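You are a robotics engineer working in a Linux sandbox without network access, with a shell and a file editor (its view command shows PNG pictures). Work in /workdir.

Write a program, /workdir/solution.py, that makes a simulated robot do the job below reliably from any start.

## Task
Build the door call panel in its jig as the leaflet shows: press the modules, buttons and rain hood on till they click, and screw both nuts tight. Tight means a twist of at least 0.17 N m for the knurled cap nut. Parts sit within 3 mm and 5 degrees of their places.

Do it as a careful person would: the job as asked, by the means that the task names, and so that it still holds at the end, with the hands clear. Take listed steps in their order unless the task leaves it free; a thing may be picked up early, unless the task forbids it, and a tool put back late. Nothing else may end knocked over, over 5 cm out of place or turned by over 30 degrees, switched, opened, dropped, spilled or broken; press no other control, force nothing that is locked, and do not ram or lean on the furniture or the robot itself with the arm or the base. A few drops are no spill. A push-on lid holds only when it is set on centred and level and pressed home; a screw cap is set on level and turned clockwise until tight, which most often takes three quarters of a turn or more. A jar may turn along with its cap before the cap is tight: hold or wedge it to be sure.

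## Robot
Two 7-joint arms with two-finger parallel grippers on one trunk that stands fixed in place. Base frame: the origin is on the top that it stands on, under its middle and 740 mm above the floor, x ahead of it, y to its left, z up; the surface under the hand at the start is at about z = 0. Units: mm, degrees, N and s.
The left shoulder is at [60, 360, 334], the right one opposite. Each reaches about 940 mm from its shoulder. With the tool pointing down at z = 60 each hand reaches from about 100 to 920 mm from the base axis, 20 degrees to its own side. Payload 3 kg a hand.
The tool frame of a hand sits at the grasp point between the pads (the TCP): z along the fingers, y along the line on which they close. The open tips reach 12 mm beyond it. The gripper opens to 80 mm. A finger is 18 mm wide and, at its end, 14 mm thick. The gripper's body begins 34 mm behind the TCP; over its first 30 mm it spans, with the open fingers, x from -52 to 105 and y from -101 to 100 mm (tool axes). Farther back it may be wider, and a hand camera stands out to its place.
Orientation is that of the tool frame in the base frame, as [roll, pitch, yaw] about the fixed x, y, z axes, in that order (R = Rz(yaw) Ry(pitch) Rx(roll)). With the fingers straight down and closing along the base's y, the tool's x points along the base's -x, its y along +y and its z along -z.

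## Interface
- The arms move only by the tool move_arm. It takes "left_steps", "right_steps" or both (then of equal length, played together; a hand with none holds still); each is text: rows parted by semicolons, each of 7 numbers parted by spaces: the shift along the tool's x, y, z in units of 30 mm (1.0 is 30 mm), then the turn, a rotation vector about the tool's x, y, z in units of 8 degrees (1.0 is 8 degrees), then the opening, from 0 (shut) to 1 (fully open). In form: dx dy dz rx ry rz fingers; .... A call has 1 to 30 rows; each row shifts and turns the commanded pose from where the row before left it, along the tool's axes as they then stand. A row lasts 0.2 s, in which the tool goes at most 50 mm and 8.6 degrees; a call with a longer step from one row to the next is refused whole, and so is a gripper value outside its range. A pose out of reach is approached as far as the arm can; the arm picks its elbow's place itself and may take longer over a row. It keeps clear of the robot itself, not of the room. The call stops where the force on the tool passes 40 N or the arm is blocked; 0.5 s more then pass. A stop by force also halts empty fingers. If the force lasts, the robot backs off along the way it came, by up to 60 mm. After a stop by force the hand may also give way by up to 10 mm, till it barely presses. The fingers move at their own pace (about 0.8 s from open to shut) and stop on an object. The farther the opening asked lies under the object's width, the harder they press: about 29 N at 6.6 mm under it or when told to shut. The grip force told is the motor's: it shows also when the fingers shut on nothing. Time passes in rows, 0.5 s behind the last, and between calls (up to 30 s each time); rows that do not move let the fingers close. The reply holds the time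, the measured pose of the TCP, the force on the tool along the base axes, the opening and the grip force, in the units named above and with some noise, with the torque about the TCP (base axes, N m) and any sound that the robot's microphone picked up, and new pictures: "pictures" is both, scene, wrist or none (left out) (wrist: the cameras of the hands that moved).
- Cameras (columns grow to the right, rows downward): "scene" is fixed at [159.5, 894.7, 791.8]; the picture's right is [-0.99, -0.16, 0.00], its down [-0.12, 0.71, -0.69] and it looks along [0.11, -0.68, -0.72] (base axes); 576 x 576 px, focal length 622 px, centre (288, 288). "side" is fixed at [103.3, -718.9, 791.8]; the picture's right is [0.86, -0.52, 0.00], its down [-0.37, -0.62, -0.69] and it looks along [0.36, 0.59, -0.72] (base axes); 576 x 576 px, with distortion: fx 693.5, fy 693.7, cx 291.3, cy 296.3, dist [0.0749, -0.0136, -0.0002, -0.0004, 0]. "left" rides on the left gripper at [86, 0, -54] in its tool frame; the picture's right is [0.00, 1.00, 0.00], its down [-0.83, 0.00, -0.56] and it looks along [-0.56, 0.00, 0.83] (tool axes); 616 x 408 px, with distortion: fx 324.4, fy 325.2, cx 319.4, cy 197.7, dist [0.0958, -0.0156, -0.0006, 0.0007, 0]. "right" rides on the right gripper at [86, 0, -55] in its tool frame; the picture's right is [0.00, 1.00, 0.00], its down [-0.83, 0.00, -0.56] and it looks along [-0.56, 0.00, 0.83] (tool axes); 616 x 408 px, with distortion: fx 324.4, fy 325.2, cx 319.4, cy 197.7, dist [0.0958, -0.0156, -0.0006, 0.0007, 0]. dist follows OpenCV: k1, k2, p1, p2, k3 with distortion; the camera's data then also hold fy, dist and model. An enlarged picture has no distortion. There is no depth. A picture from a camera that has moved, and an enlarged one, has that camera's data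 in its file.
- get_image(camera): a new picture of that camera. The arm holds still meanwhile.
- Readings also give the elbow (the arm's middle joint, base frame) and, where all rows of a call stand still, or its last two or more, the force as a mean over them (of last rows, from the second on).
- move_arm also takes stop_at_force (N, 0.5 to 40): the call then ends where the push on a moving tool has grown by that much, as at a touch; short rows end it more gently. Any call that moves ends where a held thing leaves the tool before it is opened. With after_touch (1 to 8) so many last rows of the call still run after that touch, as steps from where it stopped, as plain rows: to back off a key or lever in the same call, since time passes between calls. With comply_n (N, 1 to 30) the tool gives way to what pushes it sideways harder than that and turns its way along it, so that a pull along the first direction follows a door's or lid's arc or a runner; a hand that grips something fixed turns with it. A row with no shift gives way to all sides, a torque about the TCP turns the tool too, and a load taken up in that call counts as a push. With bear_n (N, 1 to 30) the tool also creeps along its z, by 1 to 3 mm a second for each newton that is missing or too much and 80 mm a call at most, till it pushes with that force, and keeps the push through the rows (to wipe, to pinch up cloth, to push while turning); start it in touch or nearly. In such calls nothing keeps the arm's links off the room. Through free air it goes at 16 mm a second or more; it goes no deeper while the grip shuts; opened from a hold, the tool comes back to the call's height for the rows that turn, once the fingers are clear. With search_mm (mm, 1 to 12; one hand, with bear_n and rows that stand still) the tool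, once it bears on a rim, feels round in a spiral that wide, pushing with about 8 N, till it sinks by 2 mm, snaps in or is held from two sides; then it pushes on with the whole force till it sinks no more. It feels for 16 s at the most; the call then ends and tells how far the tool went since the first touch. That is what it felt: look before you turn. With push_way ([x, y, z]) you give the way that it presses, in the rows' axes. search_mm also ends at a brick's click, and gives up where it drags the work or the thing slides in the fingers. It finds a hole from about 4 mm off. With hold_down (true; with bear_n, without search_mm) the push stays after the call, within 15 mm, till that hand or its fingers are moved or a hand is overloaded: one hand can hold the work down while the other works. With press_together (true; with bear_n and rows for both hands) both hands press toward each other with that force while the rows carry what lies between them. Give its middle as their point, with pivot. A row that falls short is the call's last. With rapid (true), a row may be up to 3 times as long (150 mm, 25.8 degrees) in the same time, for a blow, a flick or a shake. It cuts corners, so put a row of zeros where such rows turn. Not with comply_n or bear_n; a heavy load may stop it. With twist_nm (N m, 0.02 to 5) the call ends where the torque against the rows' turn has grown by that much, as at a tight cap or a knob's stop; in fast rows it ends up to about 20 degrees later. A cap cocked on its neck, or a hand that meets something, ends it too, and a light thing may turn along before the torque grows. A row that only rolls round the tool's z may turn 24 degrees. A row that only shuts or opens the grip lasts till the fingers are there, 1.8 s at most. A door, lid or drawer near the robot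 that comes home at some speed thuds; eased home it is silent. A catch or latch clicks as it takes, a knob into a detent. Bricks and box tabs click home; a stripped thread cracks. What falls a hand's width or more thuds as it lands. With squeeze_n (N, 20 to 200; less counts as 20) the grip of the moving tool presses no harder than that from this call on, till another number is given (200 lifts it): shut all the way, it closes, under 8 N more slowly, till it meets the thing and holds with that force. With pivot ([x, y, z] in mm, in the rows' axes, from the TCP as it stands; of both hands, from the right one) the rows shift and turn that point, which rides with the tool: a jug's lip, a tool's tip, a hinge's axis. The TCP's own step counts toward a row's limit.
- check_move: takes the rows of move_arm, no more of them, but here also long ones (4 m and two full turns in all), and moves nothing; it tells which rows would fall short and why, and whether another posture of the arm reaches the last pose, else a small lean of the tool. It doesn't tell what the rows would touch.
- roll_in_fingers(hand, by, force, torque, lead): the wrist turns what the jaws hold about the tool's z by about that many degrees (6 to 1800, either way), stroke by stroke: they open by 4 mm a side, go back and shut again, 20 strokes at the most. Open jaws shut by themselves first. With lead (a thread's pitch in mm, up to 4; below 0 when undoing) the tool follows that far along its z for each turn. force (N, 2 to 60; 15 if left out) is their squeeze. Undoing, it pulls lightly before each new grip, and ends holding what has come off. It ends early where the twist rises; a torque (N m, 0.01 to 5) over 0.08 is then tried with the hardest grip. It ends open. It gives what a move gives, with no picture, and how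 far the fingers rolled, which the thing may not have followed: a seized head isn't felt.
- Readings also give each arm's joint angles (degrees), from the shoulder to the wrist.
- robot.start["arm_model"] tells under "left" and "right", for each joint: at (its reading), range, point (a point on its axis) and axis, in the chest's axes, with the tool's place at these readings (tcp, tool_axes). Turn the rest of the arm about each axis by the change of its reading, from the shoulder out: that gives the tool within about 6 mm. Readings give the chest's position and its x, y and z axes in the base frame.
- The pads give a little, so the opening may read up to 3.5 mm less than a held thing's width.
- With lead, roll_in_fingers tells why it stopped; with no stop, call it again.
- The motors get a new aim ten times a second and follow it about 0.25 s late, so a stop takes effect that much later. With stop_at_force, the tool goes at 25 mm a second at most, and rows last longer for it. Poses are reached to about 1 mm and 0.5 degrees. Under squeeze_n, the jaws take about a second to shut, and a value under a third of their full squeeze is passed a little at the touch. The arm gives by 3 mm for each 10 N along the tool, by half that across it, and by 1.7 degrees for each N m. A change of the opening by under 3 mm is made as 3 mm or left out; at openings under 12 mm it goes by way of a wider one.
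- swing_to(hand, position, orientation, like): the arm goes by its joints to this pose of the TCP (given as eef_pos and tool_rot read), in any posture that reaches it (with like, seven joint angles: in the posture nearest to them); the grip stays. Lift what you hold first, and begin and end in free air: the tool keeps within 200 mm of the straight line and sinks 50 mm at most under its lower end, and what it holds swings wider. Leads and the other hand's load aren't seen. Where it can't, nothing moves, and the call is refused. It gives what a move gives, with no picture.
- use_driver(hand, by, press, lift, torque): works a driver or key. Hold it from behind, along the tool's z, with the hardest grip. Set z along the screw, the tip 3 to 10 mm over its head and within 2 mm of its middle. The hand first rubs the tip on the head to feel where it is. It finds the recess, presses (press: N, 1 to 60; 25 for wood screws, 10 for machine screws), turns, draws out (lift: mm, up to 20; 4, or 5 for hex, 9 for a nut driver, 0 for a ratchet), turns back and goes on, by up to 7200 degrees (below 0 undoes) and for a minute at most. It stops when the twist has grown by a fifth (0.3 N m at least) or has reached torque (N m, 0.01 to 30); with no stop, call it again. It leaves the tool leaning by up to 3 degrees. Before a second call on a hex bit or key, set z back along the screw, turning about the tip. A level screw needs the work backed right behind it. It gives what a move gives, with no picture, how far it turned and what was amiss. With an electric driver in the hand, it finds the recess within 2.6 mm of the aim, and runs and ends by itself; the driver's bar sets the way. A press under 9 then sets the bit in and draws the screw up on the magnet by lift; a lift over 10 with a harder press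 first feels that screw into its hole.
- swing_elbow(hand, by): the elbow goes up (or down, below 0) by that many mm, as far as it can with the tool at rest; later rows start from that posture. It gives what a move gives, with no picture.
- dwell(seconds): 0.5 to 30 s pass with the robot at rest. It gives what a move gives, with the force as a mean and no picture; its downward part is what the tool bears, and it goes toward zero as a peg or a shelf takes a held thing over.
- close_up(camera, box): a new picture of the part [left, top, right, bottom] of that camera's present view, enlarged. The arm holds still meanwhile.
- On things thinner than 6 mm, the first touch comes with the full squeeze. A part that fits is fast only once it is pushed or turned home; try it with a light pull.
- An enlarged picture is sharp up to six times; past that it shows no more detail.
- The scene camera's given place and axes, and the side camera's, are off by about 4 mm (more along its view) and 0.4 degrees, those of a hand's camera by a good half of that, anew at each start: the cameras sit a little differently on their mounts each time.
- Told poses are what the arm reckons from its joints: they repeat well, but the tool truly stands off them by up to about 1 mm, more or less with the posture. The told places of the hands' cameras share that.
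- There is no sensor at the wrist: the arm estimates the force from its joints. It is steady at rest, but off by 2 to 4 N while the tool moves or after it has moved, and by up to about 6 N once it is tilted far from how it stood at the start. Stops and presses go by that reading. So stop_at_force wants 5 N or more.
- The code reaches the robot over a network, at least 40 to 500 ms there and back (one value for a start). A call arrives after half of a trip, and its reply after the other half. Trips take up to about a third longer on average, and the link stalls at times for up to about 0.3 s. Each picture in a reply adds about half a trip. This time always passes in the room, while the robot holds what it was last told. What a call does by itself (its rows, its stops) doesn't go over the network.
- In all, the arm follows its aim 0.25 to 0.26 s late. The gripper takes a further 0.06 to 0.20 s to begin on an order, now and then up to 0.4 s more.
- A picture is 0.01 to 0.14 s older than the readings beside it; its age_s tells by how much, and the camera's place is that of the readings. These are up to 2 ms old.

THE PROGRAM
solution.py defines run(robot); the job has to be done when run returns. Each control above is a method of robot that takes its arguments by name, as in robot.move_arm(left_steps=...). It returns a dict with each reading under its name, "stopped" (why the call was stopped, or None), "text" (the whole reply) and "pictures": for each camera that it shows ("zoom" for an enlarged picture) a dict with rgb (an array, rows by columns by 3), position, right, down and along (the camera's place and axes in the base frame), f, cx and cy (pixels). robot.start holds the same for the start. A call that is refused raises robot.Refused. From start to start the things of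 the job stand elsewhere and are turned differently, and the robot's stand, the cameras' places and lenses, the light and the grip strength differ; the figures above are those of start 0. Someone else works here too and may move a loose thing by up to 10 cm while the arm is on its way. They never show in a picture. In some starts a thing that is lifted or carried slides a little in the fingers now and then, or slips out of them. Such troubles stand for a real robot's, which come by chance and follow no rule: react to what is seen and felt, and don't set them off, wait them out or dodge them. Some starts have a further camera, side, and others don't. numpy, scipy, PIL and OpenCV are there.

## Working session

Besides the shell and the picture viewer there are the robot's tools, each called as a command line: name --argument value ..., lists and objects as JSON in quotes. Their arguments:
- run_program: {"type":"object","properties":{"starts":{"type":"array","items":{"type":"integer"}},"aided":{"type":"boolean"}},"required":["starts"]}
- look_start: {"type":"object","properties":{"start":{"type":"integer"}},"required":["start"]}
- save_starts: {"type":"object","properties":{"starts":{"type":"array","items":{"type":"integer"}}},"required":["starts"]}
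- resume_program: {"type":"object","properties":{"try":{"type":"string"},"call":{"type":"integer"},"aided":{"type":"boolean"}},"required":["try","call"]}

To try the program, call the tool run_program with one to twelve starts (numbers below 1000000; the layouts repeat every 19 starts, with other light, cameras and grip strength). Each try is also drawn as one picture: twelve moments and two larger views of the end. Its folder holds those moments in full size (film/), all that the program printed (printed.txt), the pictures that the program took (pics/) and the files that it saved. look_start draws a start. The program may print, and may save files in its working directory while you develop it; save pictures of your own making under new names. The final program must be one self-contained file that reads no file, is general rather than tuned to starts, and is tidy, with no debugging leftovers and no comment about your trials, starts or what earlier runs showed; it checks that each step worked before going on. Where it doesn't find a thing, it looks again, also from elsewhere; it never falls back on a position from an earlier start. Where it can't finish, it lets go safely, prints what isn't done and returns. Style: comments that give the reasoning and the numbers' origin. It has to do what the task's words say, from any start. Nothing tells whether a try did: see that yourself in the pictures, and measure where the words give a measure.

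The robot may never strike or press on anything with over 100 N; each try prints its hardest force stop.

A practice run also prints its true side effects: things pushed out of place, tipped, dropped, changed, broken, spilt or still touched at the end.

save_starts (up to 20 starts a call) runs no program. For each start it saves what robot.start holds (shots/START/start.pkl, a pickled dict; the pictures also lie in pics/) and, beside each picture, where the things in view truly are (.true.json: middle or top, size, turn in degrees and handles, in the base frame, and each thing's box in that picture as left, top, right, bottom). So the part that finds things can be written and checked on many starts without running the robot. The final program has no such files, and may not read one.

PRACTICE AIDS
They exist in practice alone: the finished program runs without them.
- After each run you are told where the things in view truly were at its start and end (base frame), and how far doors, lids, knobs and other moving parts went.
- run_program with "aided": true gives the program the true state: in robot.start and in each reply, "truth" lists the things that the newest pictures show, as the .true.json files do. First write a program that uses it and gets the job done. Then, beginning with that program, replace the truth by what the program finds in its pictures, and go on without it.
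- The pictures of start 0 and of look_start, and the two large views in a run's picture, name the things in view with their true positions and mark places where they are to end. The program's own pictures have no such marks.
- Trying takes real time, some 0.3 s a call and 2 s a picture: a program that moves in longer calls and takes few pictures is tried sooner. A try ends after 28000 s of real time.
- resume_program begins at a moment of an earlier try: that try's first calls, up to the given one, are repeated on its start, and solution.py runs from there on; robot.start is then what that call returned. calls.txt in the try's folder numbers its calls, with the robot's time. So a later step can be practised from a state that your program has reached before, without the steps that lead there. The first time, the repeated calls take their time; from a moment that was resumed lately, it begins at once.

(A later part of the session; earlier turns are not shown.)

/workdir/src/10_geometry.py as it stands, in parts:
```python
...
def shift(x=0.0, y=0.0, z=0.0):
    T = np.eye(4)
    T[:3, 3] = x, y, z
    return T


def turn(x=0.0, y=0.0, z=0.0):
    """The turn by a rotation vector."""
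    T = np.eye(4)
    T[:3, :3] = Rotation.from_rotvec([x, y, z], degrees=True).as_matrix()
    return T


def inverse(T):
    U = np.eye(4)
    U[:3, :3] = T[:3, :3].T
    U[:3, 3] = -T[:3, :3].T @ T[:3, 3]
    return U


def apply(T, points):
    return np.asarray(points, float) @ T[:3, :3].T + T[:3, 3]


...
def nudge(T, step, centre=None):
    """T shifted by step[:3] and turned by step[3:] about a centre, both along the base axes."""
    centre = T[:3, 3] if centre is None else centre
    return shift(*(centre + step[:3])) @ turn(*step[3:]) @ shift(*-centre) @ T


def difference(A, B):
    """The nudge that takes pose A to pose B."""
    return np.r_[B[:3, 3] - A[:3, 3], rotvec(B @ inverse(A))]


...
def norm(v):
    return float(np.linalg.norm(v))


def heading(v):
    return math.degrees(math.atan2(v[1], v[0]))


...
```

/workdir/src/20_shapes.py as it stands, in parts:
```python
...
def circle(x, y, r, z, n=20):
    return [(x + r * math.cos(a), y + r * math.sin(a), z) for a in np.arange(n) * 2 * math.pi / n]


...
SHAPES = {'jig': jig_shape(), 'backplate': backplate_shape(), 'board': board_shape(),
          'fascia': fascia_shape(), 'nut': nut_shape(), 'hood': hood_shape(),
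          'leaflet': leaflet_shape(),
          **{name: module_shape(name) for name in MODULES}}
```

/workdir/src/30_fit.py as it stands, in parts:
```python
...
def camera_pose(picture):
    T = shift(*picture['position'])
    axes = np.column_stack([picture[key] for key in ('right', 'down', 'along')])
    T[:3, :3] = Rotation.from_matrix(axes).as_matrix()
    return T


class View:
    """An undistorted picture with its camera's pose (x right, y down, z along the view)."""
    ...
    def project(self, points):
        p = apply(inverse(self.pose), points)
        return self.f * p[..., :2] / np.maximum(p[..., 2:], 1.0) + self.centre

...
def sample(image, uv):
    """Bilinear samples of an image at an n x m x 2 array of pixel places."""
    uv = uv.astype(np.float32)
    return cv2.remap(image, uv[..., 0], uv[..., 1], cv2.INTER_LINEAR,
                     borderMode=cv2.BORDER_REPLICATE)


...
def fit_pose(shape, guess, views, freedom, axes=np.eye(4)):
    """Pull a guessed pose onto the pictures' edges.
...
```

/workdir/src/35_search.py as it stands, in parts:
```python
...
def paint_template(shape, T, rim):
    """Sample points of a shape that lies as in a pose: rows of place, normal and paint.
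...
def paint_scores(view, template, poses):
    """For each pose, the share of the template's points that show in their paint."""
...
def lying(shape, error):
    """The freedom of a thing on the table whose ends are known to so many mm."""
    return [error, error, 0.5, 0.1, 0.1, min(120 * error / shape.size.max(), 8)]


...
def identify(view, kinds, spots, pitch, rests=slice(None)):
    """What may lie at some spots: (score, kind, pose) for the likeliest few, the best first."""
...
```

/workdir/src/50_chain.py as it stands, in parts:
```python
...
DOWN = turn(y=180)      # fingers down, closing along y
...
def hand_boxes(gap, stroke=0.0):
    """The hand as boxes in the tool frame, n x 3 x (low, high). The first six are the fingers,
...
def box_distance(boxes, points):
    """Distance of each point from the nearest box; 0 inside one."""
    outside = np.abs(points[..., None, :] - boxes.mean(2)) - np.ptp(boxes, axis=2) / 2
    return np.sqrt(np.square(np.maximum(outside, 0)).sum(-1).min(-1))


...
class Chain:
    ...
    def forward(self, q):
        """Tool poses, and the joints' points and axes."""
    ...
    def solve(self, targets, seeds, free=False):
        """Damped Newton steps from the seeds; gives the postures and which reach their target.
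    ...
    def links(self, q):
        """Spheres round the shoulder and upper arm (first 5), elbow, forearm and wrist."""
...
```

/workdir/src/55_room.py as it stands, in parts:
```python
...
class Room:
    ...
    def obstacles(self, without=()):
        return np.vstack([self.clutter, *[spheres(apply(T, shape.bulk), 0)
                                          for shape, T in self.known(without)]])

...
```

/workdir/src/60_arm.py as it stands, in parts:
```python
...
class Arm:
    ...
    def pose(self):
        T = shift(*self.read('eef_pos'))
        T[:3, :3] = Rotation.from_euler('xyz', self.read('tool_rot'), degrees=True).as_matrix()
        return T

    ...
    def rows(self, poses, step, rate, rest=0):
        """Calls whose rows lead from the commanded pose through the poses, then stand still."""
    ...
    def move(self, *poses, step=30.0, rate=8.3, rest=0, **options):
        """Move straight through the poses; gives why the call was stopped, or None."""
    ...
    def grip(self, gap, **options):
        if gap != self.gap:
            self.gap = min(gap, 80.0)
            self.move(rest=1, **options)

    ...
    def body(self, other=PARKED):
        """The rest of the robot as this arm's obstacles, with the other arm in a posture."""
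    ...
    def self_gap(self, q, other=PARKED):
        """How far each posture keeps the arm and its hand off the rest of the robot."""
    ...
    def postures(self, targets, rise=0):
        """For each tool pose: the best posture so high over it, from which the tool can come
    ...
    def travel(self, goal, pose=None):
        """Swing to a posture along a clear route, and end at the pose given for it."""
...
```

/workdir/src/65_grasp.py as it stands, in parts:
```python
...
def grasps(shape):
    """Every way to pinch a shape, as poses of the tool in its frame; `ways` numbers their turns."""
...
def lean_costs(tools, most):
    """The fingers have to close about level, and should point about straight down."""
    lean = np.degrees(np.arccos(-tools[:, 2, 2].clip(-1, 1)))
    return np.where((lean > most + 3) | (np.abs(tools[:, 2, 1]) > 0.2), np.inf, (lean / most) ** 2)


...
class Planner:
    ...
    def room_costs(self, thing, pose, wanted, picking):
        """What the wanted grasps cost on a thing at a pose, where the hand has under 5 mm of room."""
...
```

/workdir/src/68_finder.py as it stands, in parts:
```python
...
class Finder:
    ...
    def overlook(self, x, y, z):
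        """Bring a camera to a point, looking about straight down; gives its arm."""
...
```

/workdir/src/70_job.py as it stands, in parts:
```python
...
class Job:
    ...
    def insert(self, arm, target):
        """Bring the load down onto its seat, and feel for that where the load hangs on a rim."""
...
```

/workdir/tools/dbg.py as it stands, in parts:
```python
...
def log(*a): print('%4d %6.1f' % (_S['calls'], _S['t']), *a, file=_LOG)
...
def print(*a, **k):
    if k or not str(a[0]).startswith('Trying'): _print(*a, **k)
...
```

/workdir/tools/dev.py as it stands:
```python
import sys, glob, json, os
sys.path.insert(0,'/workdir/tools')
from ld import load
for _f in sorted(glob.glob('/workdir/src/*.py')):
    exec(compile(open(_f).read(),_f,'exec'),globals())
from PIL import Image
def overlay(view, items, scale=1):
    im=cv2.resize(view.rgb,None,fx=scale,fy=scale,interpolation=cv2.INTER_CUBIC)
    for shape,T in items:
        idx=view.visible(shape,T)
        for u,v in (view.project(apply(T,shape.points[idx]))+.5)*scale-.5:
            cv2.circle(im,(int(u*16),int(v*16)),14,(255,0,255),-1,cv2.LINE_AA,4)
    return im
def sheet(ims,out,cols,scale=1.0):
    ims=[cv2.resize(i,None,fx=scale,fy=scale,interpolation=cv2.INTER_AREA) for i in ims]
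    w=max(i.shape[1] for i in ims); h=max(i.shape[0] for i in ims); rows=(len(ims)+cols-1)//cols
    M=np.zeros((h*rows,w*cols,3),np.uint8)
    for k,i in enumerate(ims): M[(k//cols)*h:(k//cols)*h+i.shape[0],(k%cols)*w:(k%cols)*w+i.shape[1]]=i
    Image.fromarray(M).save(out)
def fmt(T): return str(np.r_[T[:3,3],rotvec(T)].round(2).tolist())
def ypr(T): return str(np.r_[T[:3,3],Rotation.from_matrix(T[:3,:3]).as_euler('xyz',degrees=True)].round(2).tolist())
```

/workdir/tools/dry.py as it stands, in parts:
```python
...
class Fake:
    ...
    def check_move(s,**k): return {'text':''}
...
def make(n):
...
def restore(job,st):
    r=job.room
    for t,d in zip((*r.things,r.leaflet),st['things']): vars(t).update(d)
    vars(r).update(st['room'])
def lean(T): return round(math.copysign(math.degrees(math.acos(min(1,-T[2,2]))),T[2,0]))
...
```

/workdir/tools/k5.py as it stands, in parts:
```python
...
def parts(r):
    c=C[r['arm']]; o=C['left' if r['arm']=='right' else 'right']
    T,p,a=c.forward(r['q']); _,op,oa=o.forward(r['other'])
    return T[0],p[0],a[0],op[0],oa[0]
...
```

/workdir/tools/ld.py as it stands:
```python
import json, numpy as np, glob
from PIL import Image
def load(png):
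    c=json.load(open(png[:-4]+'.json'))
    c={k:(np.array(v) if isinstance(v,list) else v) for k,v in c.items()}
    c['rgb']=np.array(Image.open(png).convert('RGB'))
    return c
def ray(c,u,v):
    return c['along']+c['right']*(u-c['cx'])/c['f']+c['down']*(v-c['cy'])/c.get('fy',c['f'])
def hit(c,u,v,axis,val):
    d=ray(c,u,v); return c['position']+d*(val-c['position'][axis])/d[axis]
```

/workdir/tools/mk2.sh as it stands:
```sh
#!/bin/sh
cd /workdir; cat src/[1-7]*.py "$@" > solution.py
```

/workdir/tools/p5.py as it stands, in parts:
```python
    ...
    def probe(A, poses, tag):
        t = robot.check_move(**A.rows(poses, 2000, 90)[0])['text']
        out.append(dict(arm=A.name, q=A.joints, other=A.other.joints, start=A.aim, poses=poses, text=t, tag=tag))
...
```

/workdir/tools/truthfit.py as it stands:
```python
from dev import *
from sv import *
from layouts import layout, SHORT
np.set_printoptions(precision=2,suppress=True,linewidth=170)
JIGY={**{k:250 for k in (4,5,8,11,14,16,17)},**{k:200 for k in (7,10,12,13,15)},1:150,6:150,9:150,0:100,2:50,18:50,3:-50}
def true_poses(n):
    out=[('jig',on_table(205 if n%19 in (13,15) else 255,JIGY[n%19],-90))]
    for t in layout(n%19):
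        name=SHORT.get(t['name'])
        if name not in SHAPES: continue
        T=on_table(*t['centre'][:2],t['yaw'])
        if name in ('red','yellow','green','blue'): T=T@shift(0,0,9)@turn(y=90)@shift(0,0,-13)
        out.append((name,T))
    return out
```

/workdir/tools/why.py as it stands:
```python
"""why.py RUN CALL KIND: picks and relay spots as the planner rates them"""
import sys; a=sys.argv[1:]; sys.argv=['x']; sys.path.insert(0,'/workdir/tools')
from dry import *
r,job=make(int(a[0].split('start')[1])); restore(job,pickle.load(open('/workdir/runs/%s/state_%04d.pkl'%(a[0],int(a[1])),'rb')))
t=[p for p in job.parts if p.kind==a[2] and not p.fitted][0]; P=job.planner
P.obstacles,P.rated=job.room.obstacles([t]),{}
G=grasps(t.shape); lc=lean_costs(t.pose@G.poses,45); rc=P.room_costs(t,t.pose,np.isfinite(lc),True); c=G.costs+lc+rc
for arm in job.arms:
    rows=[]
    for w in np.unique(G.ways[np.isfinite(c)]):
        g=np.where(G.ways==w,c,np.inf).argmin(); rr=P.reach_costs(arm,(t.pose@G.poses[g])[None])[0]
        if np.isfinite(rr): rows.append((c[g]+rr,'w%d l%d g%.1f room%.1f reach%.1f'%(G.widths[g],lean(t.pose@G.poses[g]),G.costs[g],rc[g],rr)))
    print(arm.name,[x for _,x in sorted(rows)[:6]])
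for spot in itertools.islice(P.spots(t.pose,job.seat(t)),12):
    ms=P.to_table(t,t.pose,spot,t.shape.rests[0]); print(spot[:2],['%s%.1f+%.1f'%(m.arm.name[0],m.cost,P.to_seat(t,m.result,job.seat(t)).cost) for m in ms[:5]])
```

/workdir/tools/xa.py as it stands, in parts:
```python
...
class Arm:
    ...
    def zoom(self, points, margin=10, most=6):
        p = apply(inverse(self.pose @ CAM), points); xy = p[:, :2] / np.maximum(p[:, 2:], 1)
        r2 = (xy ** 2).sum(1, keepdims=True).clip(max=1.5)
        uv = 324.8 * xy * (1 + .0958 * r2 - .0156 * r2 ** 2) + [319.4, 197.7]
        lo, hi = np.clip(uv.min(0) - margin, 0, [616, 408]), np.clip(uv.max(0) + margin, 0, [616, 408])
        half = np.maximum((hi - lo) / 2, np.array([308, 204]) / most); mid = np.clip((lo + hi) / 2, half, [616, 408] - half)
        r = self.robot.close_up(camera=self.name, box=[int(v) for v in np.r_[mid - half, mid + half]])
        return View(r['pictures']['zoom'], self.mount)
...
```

View /tmp/m.png

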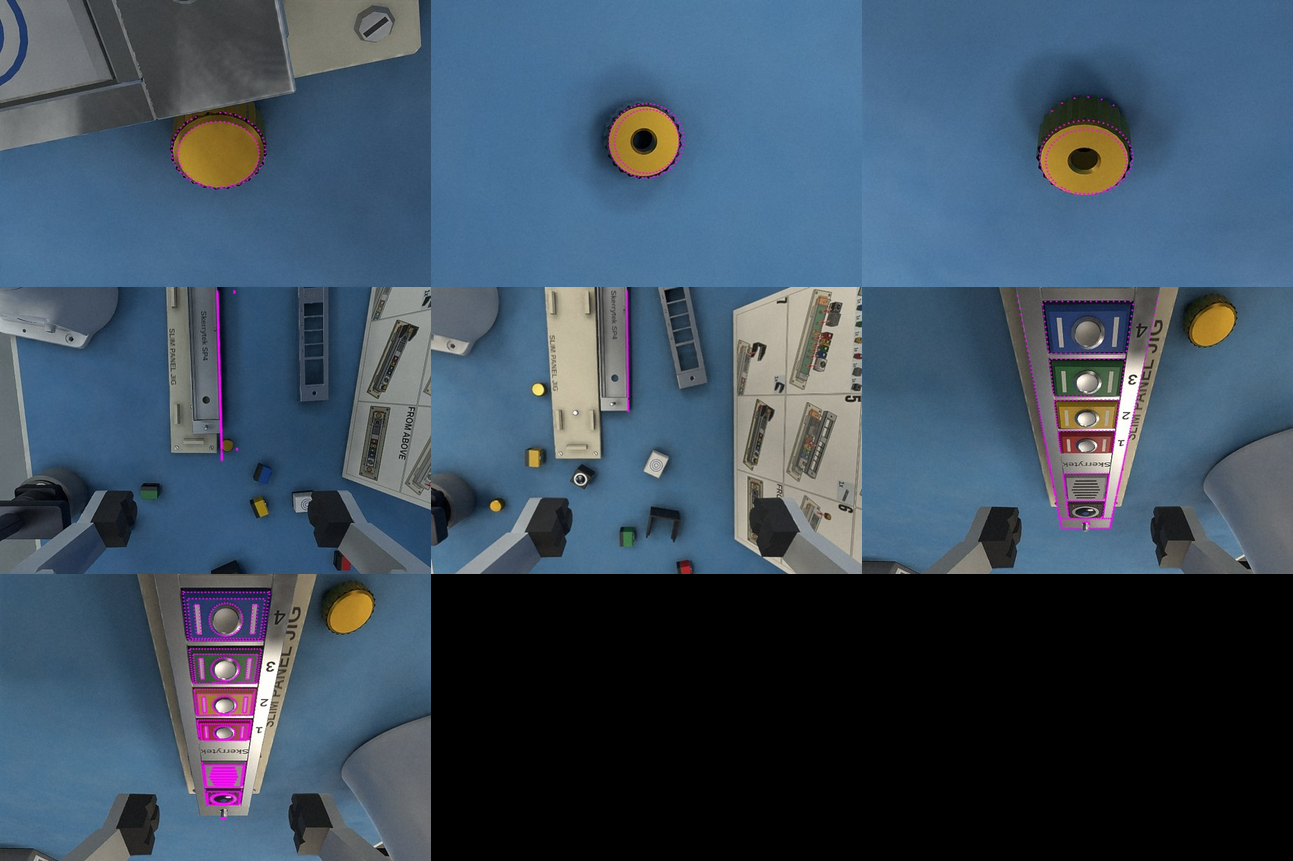

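```bash
cd /workdir/tools; cat > vw.py <<'E'
from dev import *
import pickle
def view_of(path):
    d=pickle.load(open('/workdir/runs/'+path,'rb'))
    v=View(dict(rgb=cv2.imdecode(d['rgb'],1),f=d['f'],cx=d['centre'][0]+.5,cy=d['centre'][1]+.5),d['pose'],d['mat']); v.robot=d['robot']
    return v,d
E
cat > /tmp/t.py <<'E'
import sys; sys.path.insert(0,'/workdir/tools')
from vw import *
for p in ('038_start3010/v0765_id.pkl','038_start3010/v0786_id.pkl','038_start3010/v0690_id.pkl'):
    v,d=view_of(p)
    for s,k,T in identify(v,['nut'],d['spots'],5)[:30:5]:
        print(p[-12:],'%.2f'%s,T[2,2].round(),T[:2,3].round(1),'sup %.2f'%fit_pose(SHAPES['nut'],T,[v],lying(SHAPES['nut'],1))[1],'paint %.2f'%paint_scores(v,paint_template(SHAPES['nut'],T,4),T[None])[0])
    T=identify(v,['nut'],d['spots'],5)[0][2]; c=apply(T,SHAPES['nut'].middle); a=np.linspace(0,6.28,180); r=np.arange(0,14,.1)
    P=np.stack([c[0]+np.outer(np.cos(a),r),c[1]+np.outer(np.sin(a),r),np.full((180,len(r)),13.)],-1)
    prof=sample(v.smooth,v.project(P)); g=np.linalg.norm(np.diff(prof,axis=1),axis=2).mean(0)
    print('  radial edges',[(round(r[i]+.05,1),round(g[i],1)) for i in range(1,len(g)-1) if g[i]>g[i-1] and g[i]>=g[i+1] and g[i]>1])
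E
OMP_NUM_THREADS=1 python3 /tmp/t.py | sed 's/np.float..//g' & OMP_NUM_THREADS=1 python3 why.py 038_start3019 890 nut | head -5 > /tmp/o2; wait; cat /tmp/o2; OMP_NUM_THREADS=1 python3 why.py 038_start3006 980 nut | head -4;  grep -h REFUSED ../runs/038_*/log.txt ../runs/037_*/log.txt | sed 's/.*moved//; s/  */ /g' | awk '{k=$2" "$3" "$5; if(!(k in s)){s[k]=1; print}}' | head -14
```

```text
v0765_id.pkl 0.58 1.0 [400.2  33.5] sup 0.36 paint 0.85
v0765_id.pkl 0.54 1.0 [401.8  33.8] sup 0.35 paint 0.80
v0765_id.pkl 0.47 0.0 [401.5  34.2] sup 0.25 paint 0.82
v0765_id.pkl 0.41 -0.0 [403.8  34.7] sup 0.23 paint 0.75
  radial edges [((1.5), (2.8)), ((3.4), (12.8)), ((4.0), (9.0)), ((4.9), (6.5)), ((10.2), (10.9)), ((10.6), (10.6)), ((10.8), (11.0)), ((11.6), (12.1))]
v0786_id.pkl 0.66 1.0 [400.2  34.2] sup 0.40 paint 0.96
v0786_id.pkl 0.64 1.0 [401.   34.4] sup 0.39 paint 0.92
v0786_id.pkl 0.62 1.0 [401.5  33.8] sup 0.39 paint 0.90
v0786_id.pkl 0.58 -1.0 [400.9  33.2] sup 0.55 paint 0.81
  radial edges [((2.6), (5.0)), ((3.4), (9.2)), ((3.6), (9.2)), ((3.8), (7.9)), ((10.2), (6.4)), ((11.5), (7.5))]
v0690_id.pkl 0.63 1.0 [199.5 129.7] sup 0.67 paint 0.75
v0690_id.pkl 0.54 1.0 [199.5 129.7] sup 0.68 paint 0.64
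v0690_id.pkl 0.33 0.0 [209.1 127. ] sup 0.18 paint 0.64
v0690_id.pkl 0.26 -0.0 [199.6 127.3] sup 0.15 paint 0.54
  radial edges [((0.2), (1.8)), ((10.0), (20.7)), ((11.3), (9.4))]
left []
right []
[290. -20.] []
[210. -20.] []
[390.  80.] []
left ['w22 l-15 g2.7 room0.3 reach2.3', 'w22 l-15 g2.7 room0.3 reach2.6']
right []
[290. -20.] ['l5.7+2.7', 'l5.7+2.7', 'l5.7+2.7', 'l5.7+2.7', 'l5.7+2.7']
[350. -60.] ['l5.7+2.7', 'l5.7+2.7', 'l5.7+2.7', 'l5.7+2.7', 'l5.7+2.7']
 [ 93. 17. -1. 138. 12. 39. -162.] from [ 70. 6. 0. 150. 10. 38. -165.] other [-154. 12. -4. 108. 1. 60. -46.]
 [ 92. 15. -0. 138. 10. 43. -143.] from [ 76. 10. -1. 128. 17. 48. -113.] other [-154. 12. -4. 108. 1. 60. -46.]
 [ 93. 17. 0. 137. -0. 41. -181.] from [ 70. 6. 2. 150. 3. 39. -173.] other [-154. 12. -4. 108. 1. 60. -46.]
 [ 98. -3. -4. 135. -11. 58. -169.] from [ 100. -22. -4. 133. -33. 77. -177.] other [-154. 12. -5. 108. 1. 60. -46.]
 [ 79. 9. 10. 134. -30. 70. -150.] from [ 73. 11. 11. 134. -19. 44. -140.] other [-153. 12. -5. 108. 1. 60. -46.]
 [ 90. 1. -0. 145. 16. 38. -164.] from [ 70. 6. 0. 150. 9. 38. -164.] other [-153. 12. -5. 108. 1. 60. -46.]
 [ 95. 6. -0. 141. -2. 32. -176.] from [ 52. 2. 11. 130. 22. 29. -133.] other [-153. 12. -5. 108. 1. 60. -46.]
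 [ 54. -5. 1. 162. -3. 53. -183.] from [ 62. 6. 5. 151. -18. 66. -9.] other [-154. 12. -4. 108. 1. 60. -46.]
 [ 91. 18. -0. 136. 3. 41. -176.] from [ 72. 9. 6. 149. 25. 24. -123.] other [-154. 12. -5. 108. 1. 60. -46.]
 [ 90. 16. 4. 135. 10. 43. -112.] from [ 63. 6. -2. 116. 28. 47. -72.] other [-154. 12. -5. 108. 1. 60. -46.]
 [ 91. 17. -2. 137. 15. 39. -157.] from [ 64. 0. -6. 155. 32. 29. -121.] other [-154. 12. -5. 108. 1. 60. -46.]
 [ 60. 49. 23. 76. -12. 57. -103.] from [ 70. 44. 3. 84. 13. 42. -56.] other [-154. 12. -4. 108. 1. 60. -46.]
 [ 95. 19. -7. 146. 15. 1. -187.] from [ 63. 6. 6. 157. -3. 16. -105.] other [-153. 12. -5. 108. 1. 60. -46.]
 [ 23. 37. 33. 79. 73. -13. -176.] from [ 42. 54. 41. 88. 101. -8. -149.] other [-153. 12. -5. 108. 1. 60. -46.]
```

```bash
cd /workdir/tools; cat > /tmp/t.py <<'E'
import sys,re,glob; sys.argv=['x']; sys.path.insert(0,'/workdir/tools')
from dry import *
r,job=make(4); a=job.arms[0]
seen=set()
def info(q):
    L=a.chain.links(q)[0]; B=a.body(); T=a.chain.forward(q)[0][0]
    B=B[(np.abs(B[:,1])<1)]
    g=cdist(L[:,:3],B[:,:3])-L[:,3:]-B[:,3]; i,j=np.unravel_index(g.argmin(),g.shape)
    h=box_distance(hand_boxes(40)[:-1],apply(inverse(T),B[:,:3]))-B[:,3]
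    return 'tcp %s link%d-mast z%d %.0f; hand-mast z%d %.0f; self %.0f'%(T[:3,3].round(),i,B[j,2],g.min(),B[h.argmin(),2],h.min(),a.self_gap(q[None])[0])
for f in sorted(glob.glob('/workdir/runs/03[78]*/log.txt')):
    for l in open(f):
        if 'REFUSED' in l:
            g,s=[np.array(x.split(),float) for x in re.findall(r'\[([^\]]*)\]',l)[:2]]
            k=tuple((g[:4]//6))
            if k in seen: continue
            seen.add(k); print(f[18:27],'GOAL',info(g),'| FROM',info(s).split('] ')[1])
# layout 17 nut
r,job=make(3019); restore(job,pickle.load(open('/workdir/runs/038_start3019/state_0890.pkl','rb')))
t=job.parts[-3]; P=job.planner; P.obstacles,P.rated=job.room.obstacles([t]),{}
G=grasps(t.shape); lc=lean_costs(t.pose@G.poses,45); rc=P.room_costs(t,t.pose,np.isfinite(lc),True)
i=np.flatnonzero(np.isfinite(rc)); print(t.pose[:3,3],len(i),sorted(set((round(heading((t.pose@G.poses[k])[:3,1])),lean(t.pose@G.poses[k])) for k in i)))
E
OMP_NUM_THREADS=1 python3 /tmp/t.py | cut -c1-200
```

```text
start1995 GOAL tcp [ 176. -111.  110.] link10-mast z295 133; hand-mast z92 42; self -2 | FROM link13-mast z92 123; hand-mast z92 34; self 15
start2005 GOAL tcp [ 545. -161.  366.] link0-mast z325 228; hand-mast z92 419; self 228 | FROM link0-mast z310 222; hand-mast z92 292; self 157
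start3006 GOAL tcp [ 33. -84.  77.] link10-mast z280 20; hand-mast z92 19; self 19 | FROM link13-mast z92 128; hand-mast z92 59; self 59
start3006 GOAL tcp [ 31. -77.  90.] link10-mast z295 23; hand-mast z92 7; self 7 | FROM link7-mast z490 152; hand-mast z92 143; self 58
start3006 GOAL tcp [ 37. -85.  80.] link10-mast z295 17; hand-mast z92 22; self 17 | FROM link13-mast z92 115; hand-mast z92 29; self 29
start3006 GOAL tcp [ 52. -99. 241.] link10-mast z445 35; hand-mast z295 54; self 5 | FROM link11-mast z595 45; hand-mast z430 33; self 33
start3006 GOAL tcp [146. -45. 167.] link10-mast z355 63; hand-mast z92 36; self 21 | FROM link10-mast z325 94; hand-mast z92 97; self 34
start3006 GOAL tcp [ 44. -86. 165.] link10-mast z355 37; hand-mast z205 39; self 37 | FROM link13-mast z92 127; hand-mast z92 59; self 59
start3006 GOAL tcp [  19. -123.  157.] link10-mast z340 7; hand-mast z190 51; self 7 | FROM link7-mast z520 215; hand-mast z92 278; self 198
start3011 GOAL tcp [211. 156. 112.] link13-mast z92 175; hand-mast z92 88; self 88 | FROM link13-mast z92 117; hand-mast z92 64; self 64
start3011 GOAL tcp [ 49. -90.  77.] link10-mast z280 31; hand-mast z92 25; self 25 | FROM link10-mast z280 95; hand-mast z92 54; self 54
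start3011 GOAL tcp [ 54. -95.  82.] link10-mast z280 42; hand-mast z92 30; self 30 | FROM link10-mast z280 209; hand-mast z92 154; self 120
start3016 GOAL tcp [ 217. -369.  150.] link5-mast z460 138; hand-mast z92 285; self 15 | FROM link5-mast z475 115; hand-mast z92 299; self 21
start3018 GOAL tcp [ 106. -132.   78.] link10-mast z235 26; hand-mast z92 44; self 26 | FROM link13-mast z92 117; hand-mast z92 69; self 69
start3019 GOAL tcp [ 701. -161.  416.] link0-mast z325 222; hand-mast z92 574; self 222 | FROM link8-mast z265 200; hand-mast z92 259; self 60
start3020 GOAL tcp [  79. -206.   86.] link9-mast z220 59; hand-mast z92 67; self 17 | FROM link10-mast z280 118; hand-mast z92 67; self 61
[ 98.4 -10.8   0.1] 84 [(-159, -15), (-159, 0), (-159, 15), (-129, -15), (-129, 0), (-129, 15), (-99, -15), (-99, 0), (-99, 15), (-69, -15), (-69, 0), (-69, 15), (-39, -15), (-39, 0), (-39, 15), (-9, 
```

```bash
cd /workdir; cat > tools/q1.py <<'E'
import pickle
def run(robot):
    job = Job(robot); rng = np.random.default_rng(1); out = []
    for arm in job.arms:
        up = shift(z=420 - arm.aim[2, 3]) @ arm.aim
        arm.move(shift(z=np.clip(350 - arm.aim[2, 3], 0, 100)) @ arm.aim, shift(x=min(0, 520 - up[0, 3])) @ up)
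    job.finder.overlook(350, 220, 520); job.room.floor = 150; job.room.wall = 600
    for arm in job.arms:
        for yaw in range(0, 360, 45):
            T0 = shift(300, 0, 200) @ turn(z=yaw) @ DOWN
            (q,), (c,) = arm.postures(T0[None])
            if not np.isfinite(c): continue
            try: arm.travel(q, T0); arm.grip(31)
            except Trouble: continue
            for k in range(40):
                az = rng.uniform(-55, 55); z = rng.choice([16, 16, 16, 45, 80, 140]); lean = rng.choice([-45, -30, -15, 0, 0, 15, 30, 45])
                R = turn(z=yaw + rng.uniform(-22, 22)) @ turn(y=lean) @ DOWN
                d = np.array([math.cos(math.radians(az)), math.sin(math.radians(az)), 0])
                poses = [shift(*(d * r + [20, 0, z])) @ R for r in (240, *range(190, 20, -6))]
                calls = arm.rows(poses, 2000, 90)
                text = robot.check_move(**calls[0])['text']
                out.append(dict(arm=arm.name, q=arm.joints, aim=arm.aim, poses=poses, text=text))
    pickle.dump(out, open('probe.pkl', 'wb'))
    print(out[0]['text']); print(out[45]['text'])
E
tools/mk2.sh tools/q1.py
```

```text
(no output)
```

run_program --starts '[17]' --aided true

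```text
start 17: the program ran to its end; ended at 275 s after 702 calls; force stops 0; side effects: none; picture: runs/039_start17/film.png
truly, at the start (base frame, mm): panel backplate middle [326.0, 310.0, 21.0], turned -90.0 degrees; long bus board middle [196.0, 511.0, 9.0], turned -169.0 degrees; panel fascia middle [431.0, 350.0, 10.0], turned -77.0 degrees; camera module middle [264.0, 47.0, 13.0], turned 149.0 degrees; speaker module middle [328.0, -198.0, 13.0], turned 44.0 degrees; red flat button middle [455.0, -148.0, 9.0], turned 12.0 degrees; yellow flat button middle [176.0, 83.0, 9.0], turned -4.0 degrees; green flat button middle [343.0, -75.0, 9.0], turned 0.0 degrees; blue flat button middle [173.0, -21.0, 9.0], turned 126.0 degrees; reader module middle [399.0, 73.0, 13.0], turned -115.0 degrees; knurled cap nut middle [193.0, 206.0, 7.0], turned 49.0 degrees; knurled cap nut middle [97.0, -11.0, 7.0], turned -42.0 degrees; rain hood middle [411.0, -49.0, 17.0], turned -100.0 degrees; leaflet middle [637.0, 133.0, 133.0], turned -87.0 degrees; sealed screw tub middle [696.0, -250.0, 32.0], turned -86.0 degrees
truly, at the end (base frame, mm): panel backplate middle [326.0, 310.0, 21.0], turned -90.0 degrees; long bus board middle [196.0, 511.0, 9.0], turned -169.0 degrees; panel fascia middle [431.0, 350.0, 10.0], turned -77.0 degrees; camera module middle [264.0, 47.0, 13.0], turned 149.0 degrees; speaker module middle [328.0, -198.0, 13.0], turned 44.0 degrees; red flat button middle [455.0, -148.0, 9.0], turned 12.0 degrees; yellow flat button middle [176.0, 83.0, 9.0], turned -4.0 degrees; green flat button middle [343.0, -75.0, 9.0], turned 0.0 degrees; blue flat button middle [173.0, -21.0, 9.0], turned 126.0 degrees; reader module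 middle [399.0, 73.0, 13.0], turned -115.0 degrees; knurled cap nut middle [193.0, 206.0, 7.0], turned 49.0 degrees; knurled cap nut middle [97.0, -11.0, 7.0], turned -42.0 degrees; rain hood middle [411.0, -49.0, 17.0], turned -100.0 degrees; leaflet middle [637.0, 133.0, 133.0], turned -87.0 degrees
left hand would fall short: row 29, 30 (row 29: the arm would meet the robot's body; short by 4.0 mm and 0.0 degrees; no clear posture reaches the last pose from here)
left hand would fall short: row 20, 21, 22, 23, 24, 25, 26, 27, 28, 29, 30 (row 20: the arm would meet the robot's body; short by 6.0 mm and 0.0 degrees; no clear posture reaches the last pose from here)
```

```bash
cd /workdir/tools; cat > q2.py <<'E'
import sys,re; sys.argv=['x']; sys.path.insert(0,'/workdir/tools')
from dry import *
r,job=make(17); A={a.name:a for a in job.arms}
out=pickle.load(open('/workdir/runs/039_start17/probe.pkl','rb')); rows=[]; why=collections.Counter()
for o in out:
    m=re.search(r'\(row (\d+): ([^;]*); short by ([\d.]+) mm',o['text'])
    if not m: why['ok']+=1; continue
    why[m[2]]+=1
    n=len(o['poses']); calls=A[o['arm']]; calls.aim=o['aim']; total=calls.rows(o['poses'],2000,90)[0][o['arm']+'_steps'].count(';')+1
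    k=int(m[1])-1-(total-n)
    if k<2 or 'body' not in m[2]: continue
    a=A[o['arm']]; q=o['q']
    for t in np.linspace(0,1,6)[1:]: q,ok=a.chain.solve(nudge(o['aim'],difference(o['aim'],o['poses'][0])*t)[None],q,free=True)
    for T in o['poses'][:k]: q,ok=a.chain.solve(T[None],q,free=True)
    T=nudge(o['poses'][k-1],difference(o['poses'][k-1],o['poses'][k])*max(0,1-float(m[3])/6))
    q,ok=a.chain.solve(T[None],q,free=True)
    if ok[0]: rows.append((o['arm'],T,q[0]))
print(why,len(rows)); pickle.dump(rows,open('/tmp/bound.pkl','wb'))
res=collections.defaultdict(list)
for name,T,q in rows:
    a=A[name]; B=a.body(); M=np.abs(B[:,1])<1
    L=a.chain.links(q)[0]; g=cdist(L[:,:3],B[M,:3])-L[:,3:]-B[M,3]
    d=np.array([box_distance(b[None],apply(inverse(T),B[M,:3]))-B[M,3] for b in hand_boxes(31)])
    sg=a.self_gap(q[None])[0]
    if sg<min(d.min(),g.min())-1: res['other'].append(sg)
    elif d.min()<g.min()-25:
        i,j=np.unravel_index(d.argmin(),d.shape); res['box%d z%d'%(max(i,5),B[M][j,2]//50*50)].append(d.min())
    else:
        i,j=np.unravel_index(g.argmin(),g.shape); res['link%d z%d'%(i,B[M][j,2]//100*100)].append(g.min())
for k in sorted(res): print(k,len(res[k]),np.percentile(res[k],[0,10,50,90,100]).round())
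E
OMP_NUM_THREADS=1 python3 q2.py; grep -h "PLAN nut" ../runs/038_start3011/log.txt | cut -c1-110
```

```text
Counter({"the arm would meet the robot's body": 557, 'ok': 29, 'joint 4 at its end (1 is at the shoulder)': 19, 'the arm would meet the other arm': 11, 'joint 1, 2 at its end (1 is at the shoulder)': 7, 'joint 5 at its end (1 is at the shoulder)': 4, 'joint 4, 5 at its end (1 is at the shoulder)': 4, 'joint 1 at its end (1 is at the shoulder)': 3, 'joint 2, 4 at its end (1 is at the shoulder)': 2, 'joint 4, 7 at its end (1 is at the shoulder)': 1, "the arm can't take that pose from this posture": 1, 'joint 2, 5 at its end (1 is at the shoulder)': 1, 'joint 4, 6 at its end (1 is at the shoulder)': 1}) 466
box10 z150 1 [-6. -6. -6. -6. -6.]
box10 z50 50 [-39. -39. -34. -13.  -1.]
box11 z50 2 [-1.  1.  9. 17. 19.]
box5 z50 43 [-39. -39. -29. -18.   9.]
box6 z0 4 [-11.  -9.  -4.  -3.  -2.]
box6 z150 7 [-13. -10.  -6.  -2.   0.]
box6 z200 1 [11. 11. 11. 11. 11.]
box6 z50 95 [-39. -39. -31. -10.  43.]
box7 z150 1 [21. 21. 21. 21. 21.]
box7 z200 6 [-15. -15. -14.  -9.  -7.]
box7 z50 59 [-39. -39. -31.  -9.   8.]
box8 z100 2 [-5. -5. -5. -5. -5.]
box8 z150 2 [-9. -8. -6. -4. -3.]
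box8 z200 1 [-12. -12. -12. -12. -12.]
box8 z50 39 [-39. -39. -29. -23. -11.]
box9 z200 1 [-12. -12. -12. -12. -12.]
box9 z50 23 [-39. -39. -27. -16.  -0.]
link10 z200 2 [-10.  -6.  11.  28.  32.]
link11 z100 1 [-9. -9. -9. -9. -9.]
link11 z200 14 [-13. -13.  -9.  -4.   7.]
link11 z300 3 [-14. -14. -13.  -5.  -4.]
link12 z0 2 [-24. -24. -23. -23. -22.]
link12 z200 3 [-9. -7.  3.  4.  5.]
link12 z300 6 [-11. -11.  -9.  -6.  -6.]
link13 z0 29 [-45. -23. -14.  -3.   5.]
link7 z300 2 [-13. -12.  -9.  -5.  -4.]
link8 z300 2 [-19. -16.  -1.  14.  18.]
link8 z400 1 [3. 3. 3. 3. 3.]
link9 z100 2 [-9. -6.  4. 15. 18.]
link9 z200 36 [-49. -39. -19.  -0.  32.]
link9 z300 18 [-38. -26.  -4.  16.  40.]
other 8 [-27. -24. -14.   7.  15.]
 688 1168.5 PLAN nut cpu 89 right cost 3.7 w 23 lean 0/0 G -0.0 0.0 18.0 180.0 0.0 180.0 -> seat
 821 1423.0 PLAN nut cpu 95 left cost 5.2 w 23 lean -15/-15 G -0.0 -3.2 17.8 -180.0 15.0 -90.0 -> seat
 858 1485.5 PLAN nut cpu 101 left cost 5.8 w 23 lean -15/-15 G 1.6 -2.7 17.8 180.0 15.0 -60.0 -> seat
```

```bash
cd /workdir/tools; cat > /tmp/t.py <<'E'
import sys,re; sys.argv=['x']; sys.path.insert(0,'/workdir/tools')
from dry import *
st=pickle.load(open('/workdir/shots/17/start.pkl','rb')); ims=[]
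for s,n in ((17,'scene'),(0,'side'),(3,'scene')):
    st=pickle.load(open('/workdir/shots/%d/start.pkl'%s,'rb')); p=st['pictures'][n]; v=View(p,camera_pose(p))
    c=v.project(np.array([[0,0,70.]]))[0].astype(int); k=5; x0,y0=max(c[0]-55,0),max(c[1]-55,0)
    im=cv2.resize(v.rgb[y0:y0+110,x0:x0+110],None,fx=k,fy=k,interpolation=cv2.INTER_CUBIC)
    for P,col in (([(x,0,92) for x in range(-100,101,20)],(255,0,255)),([(0,0,z) for z in range(0,200,20)],(255,255,0))):
        for u,w in (v.project(np.array(P,float))-(x0,y0)+.5)*k: cv2.circle(im,(int(u),int(w)),2,col,-1)
    ims.append(im)
sheet(ims,'/tmp/m.png',3,0.9)
E
python3 /tmp/t.py
```

```text
(no output)
```

View /tmp/m.png

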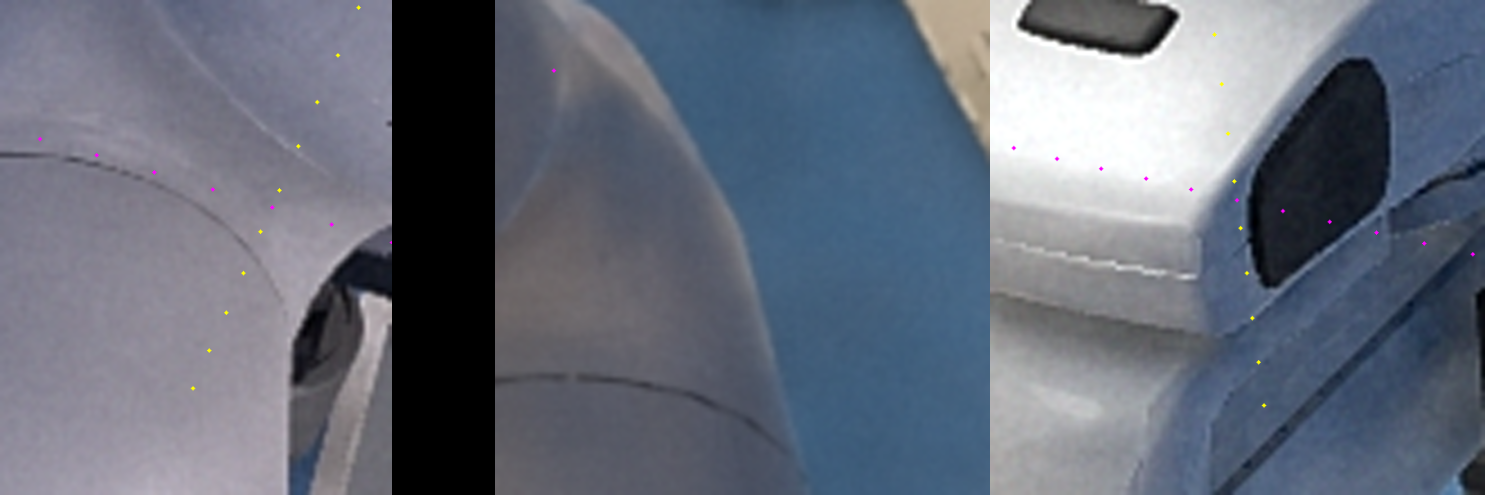

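```bash
cd /workdir/tools; cat > /tmp/t.py <<'E'
import sys,re; sys.argv=['x']; sys.path.insert(0,'/workdir/tools')
from dry import *
c=[]
for f in glob.glob('/workdir/runs/03[4-8]*/pics/*zoom.json'):
    p=json.load(open(f)); T=camera_pose(p); d=apply(inverse(T),[20,0,70]); uv=p['f']*d[:2]/d[2]+[p['cx'],p['cy']]
    if d[2]>60 and 70<uv[0]<546 and 50<uv[1]<358: c.append((T[2,3],f,p,T))
c.sort(key=lambda e:e[0]); print(len(c),[e[3][:3,3].round().tolist() for e in c[:12]])
ims=[]; used=[]
for z,f,p,T in c:
    if any(norm(T[:3,3]-u)<90 for u in used): continue
    used.append(T[:3,3]); p['rgb']=np.array(Image.open(f[:-4]+'png').convert('RGB')); v=View(p,T); im=v.rgb.copy()
    for P,col in (([(x,0,92) for x in range(-100,101,20)],(255,0,255)),([(0,0,z) for z in range(0,200,20)],(255,255,0))):
        for u,w in v.project(np.array(P,float)): cv2.circle(im,(int(u),int(w)),2,col,-1)
    ims.append(im)
    if len(ims)==4: break
print(np.round(used)); sheet(ims,'/tmp/m.png',2,1)
E
python3 /tmp/t.py
```

```text
110 [[231.0, -11.0, 84.0], [183.0, -191.0, 86.0], [574.0, 0.0, 87.0], [633.0, -160.0, 88.0], [559.0, -270.0, 90.0], [481.0, -193.0, 96.0], [515.0, -99.0, 96.0], [374.0, -20.0, 97.0], [476.0, -100.0, 98.0], [518.0, 213.0, 98.0], [558.0, -80.0, 100.0], [365.0, 179.0, 100.0]]
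[[ 231.  -11.   84.]
 [ 183. -191.   86.]
 [ 574.    0.   87.]
 [ 633. -160.   88.]]
```

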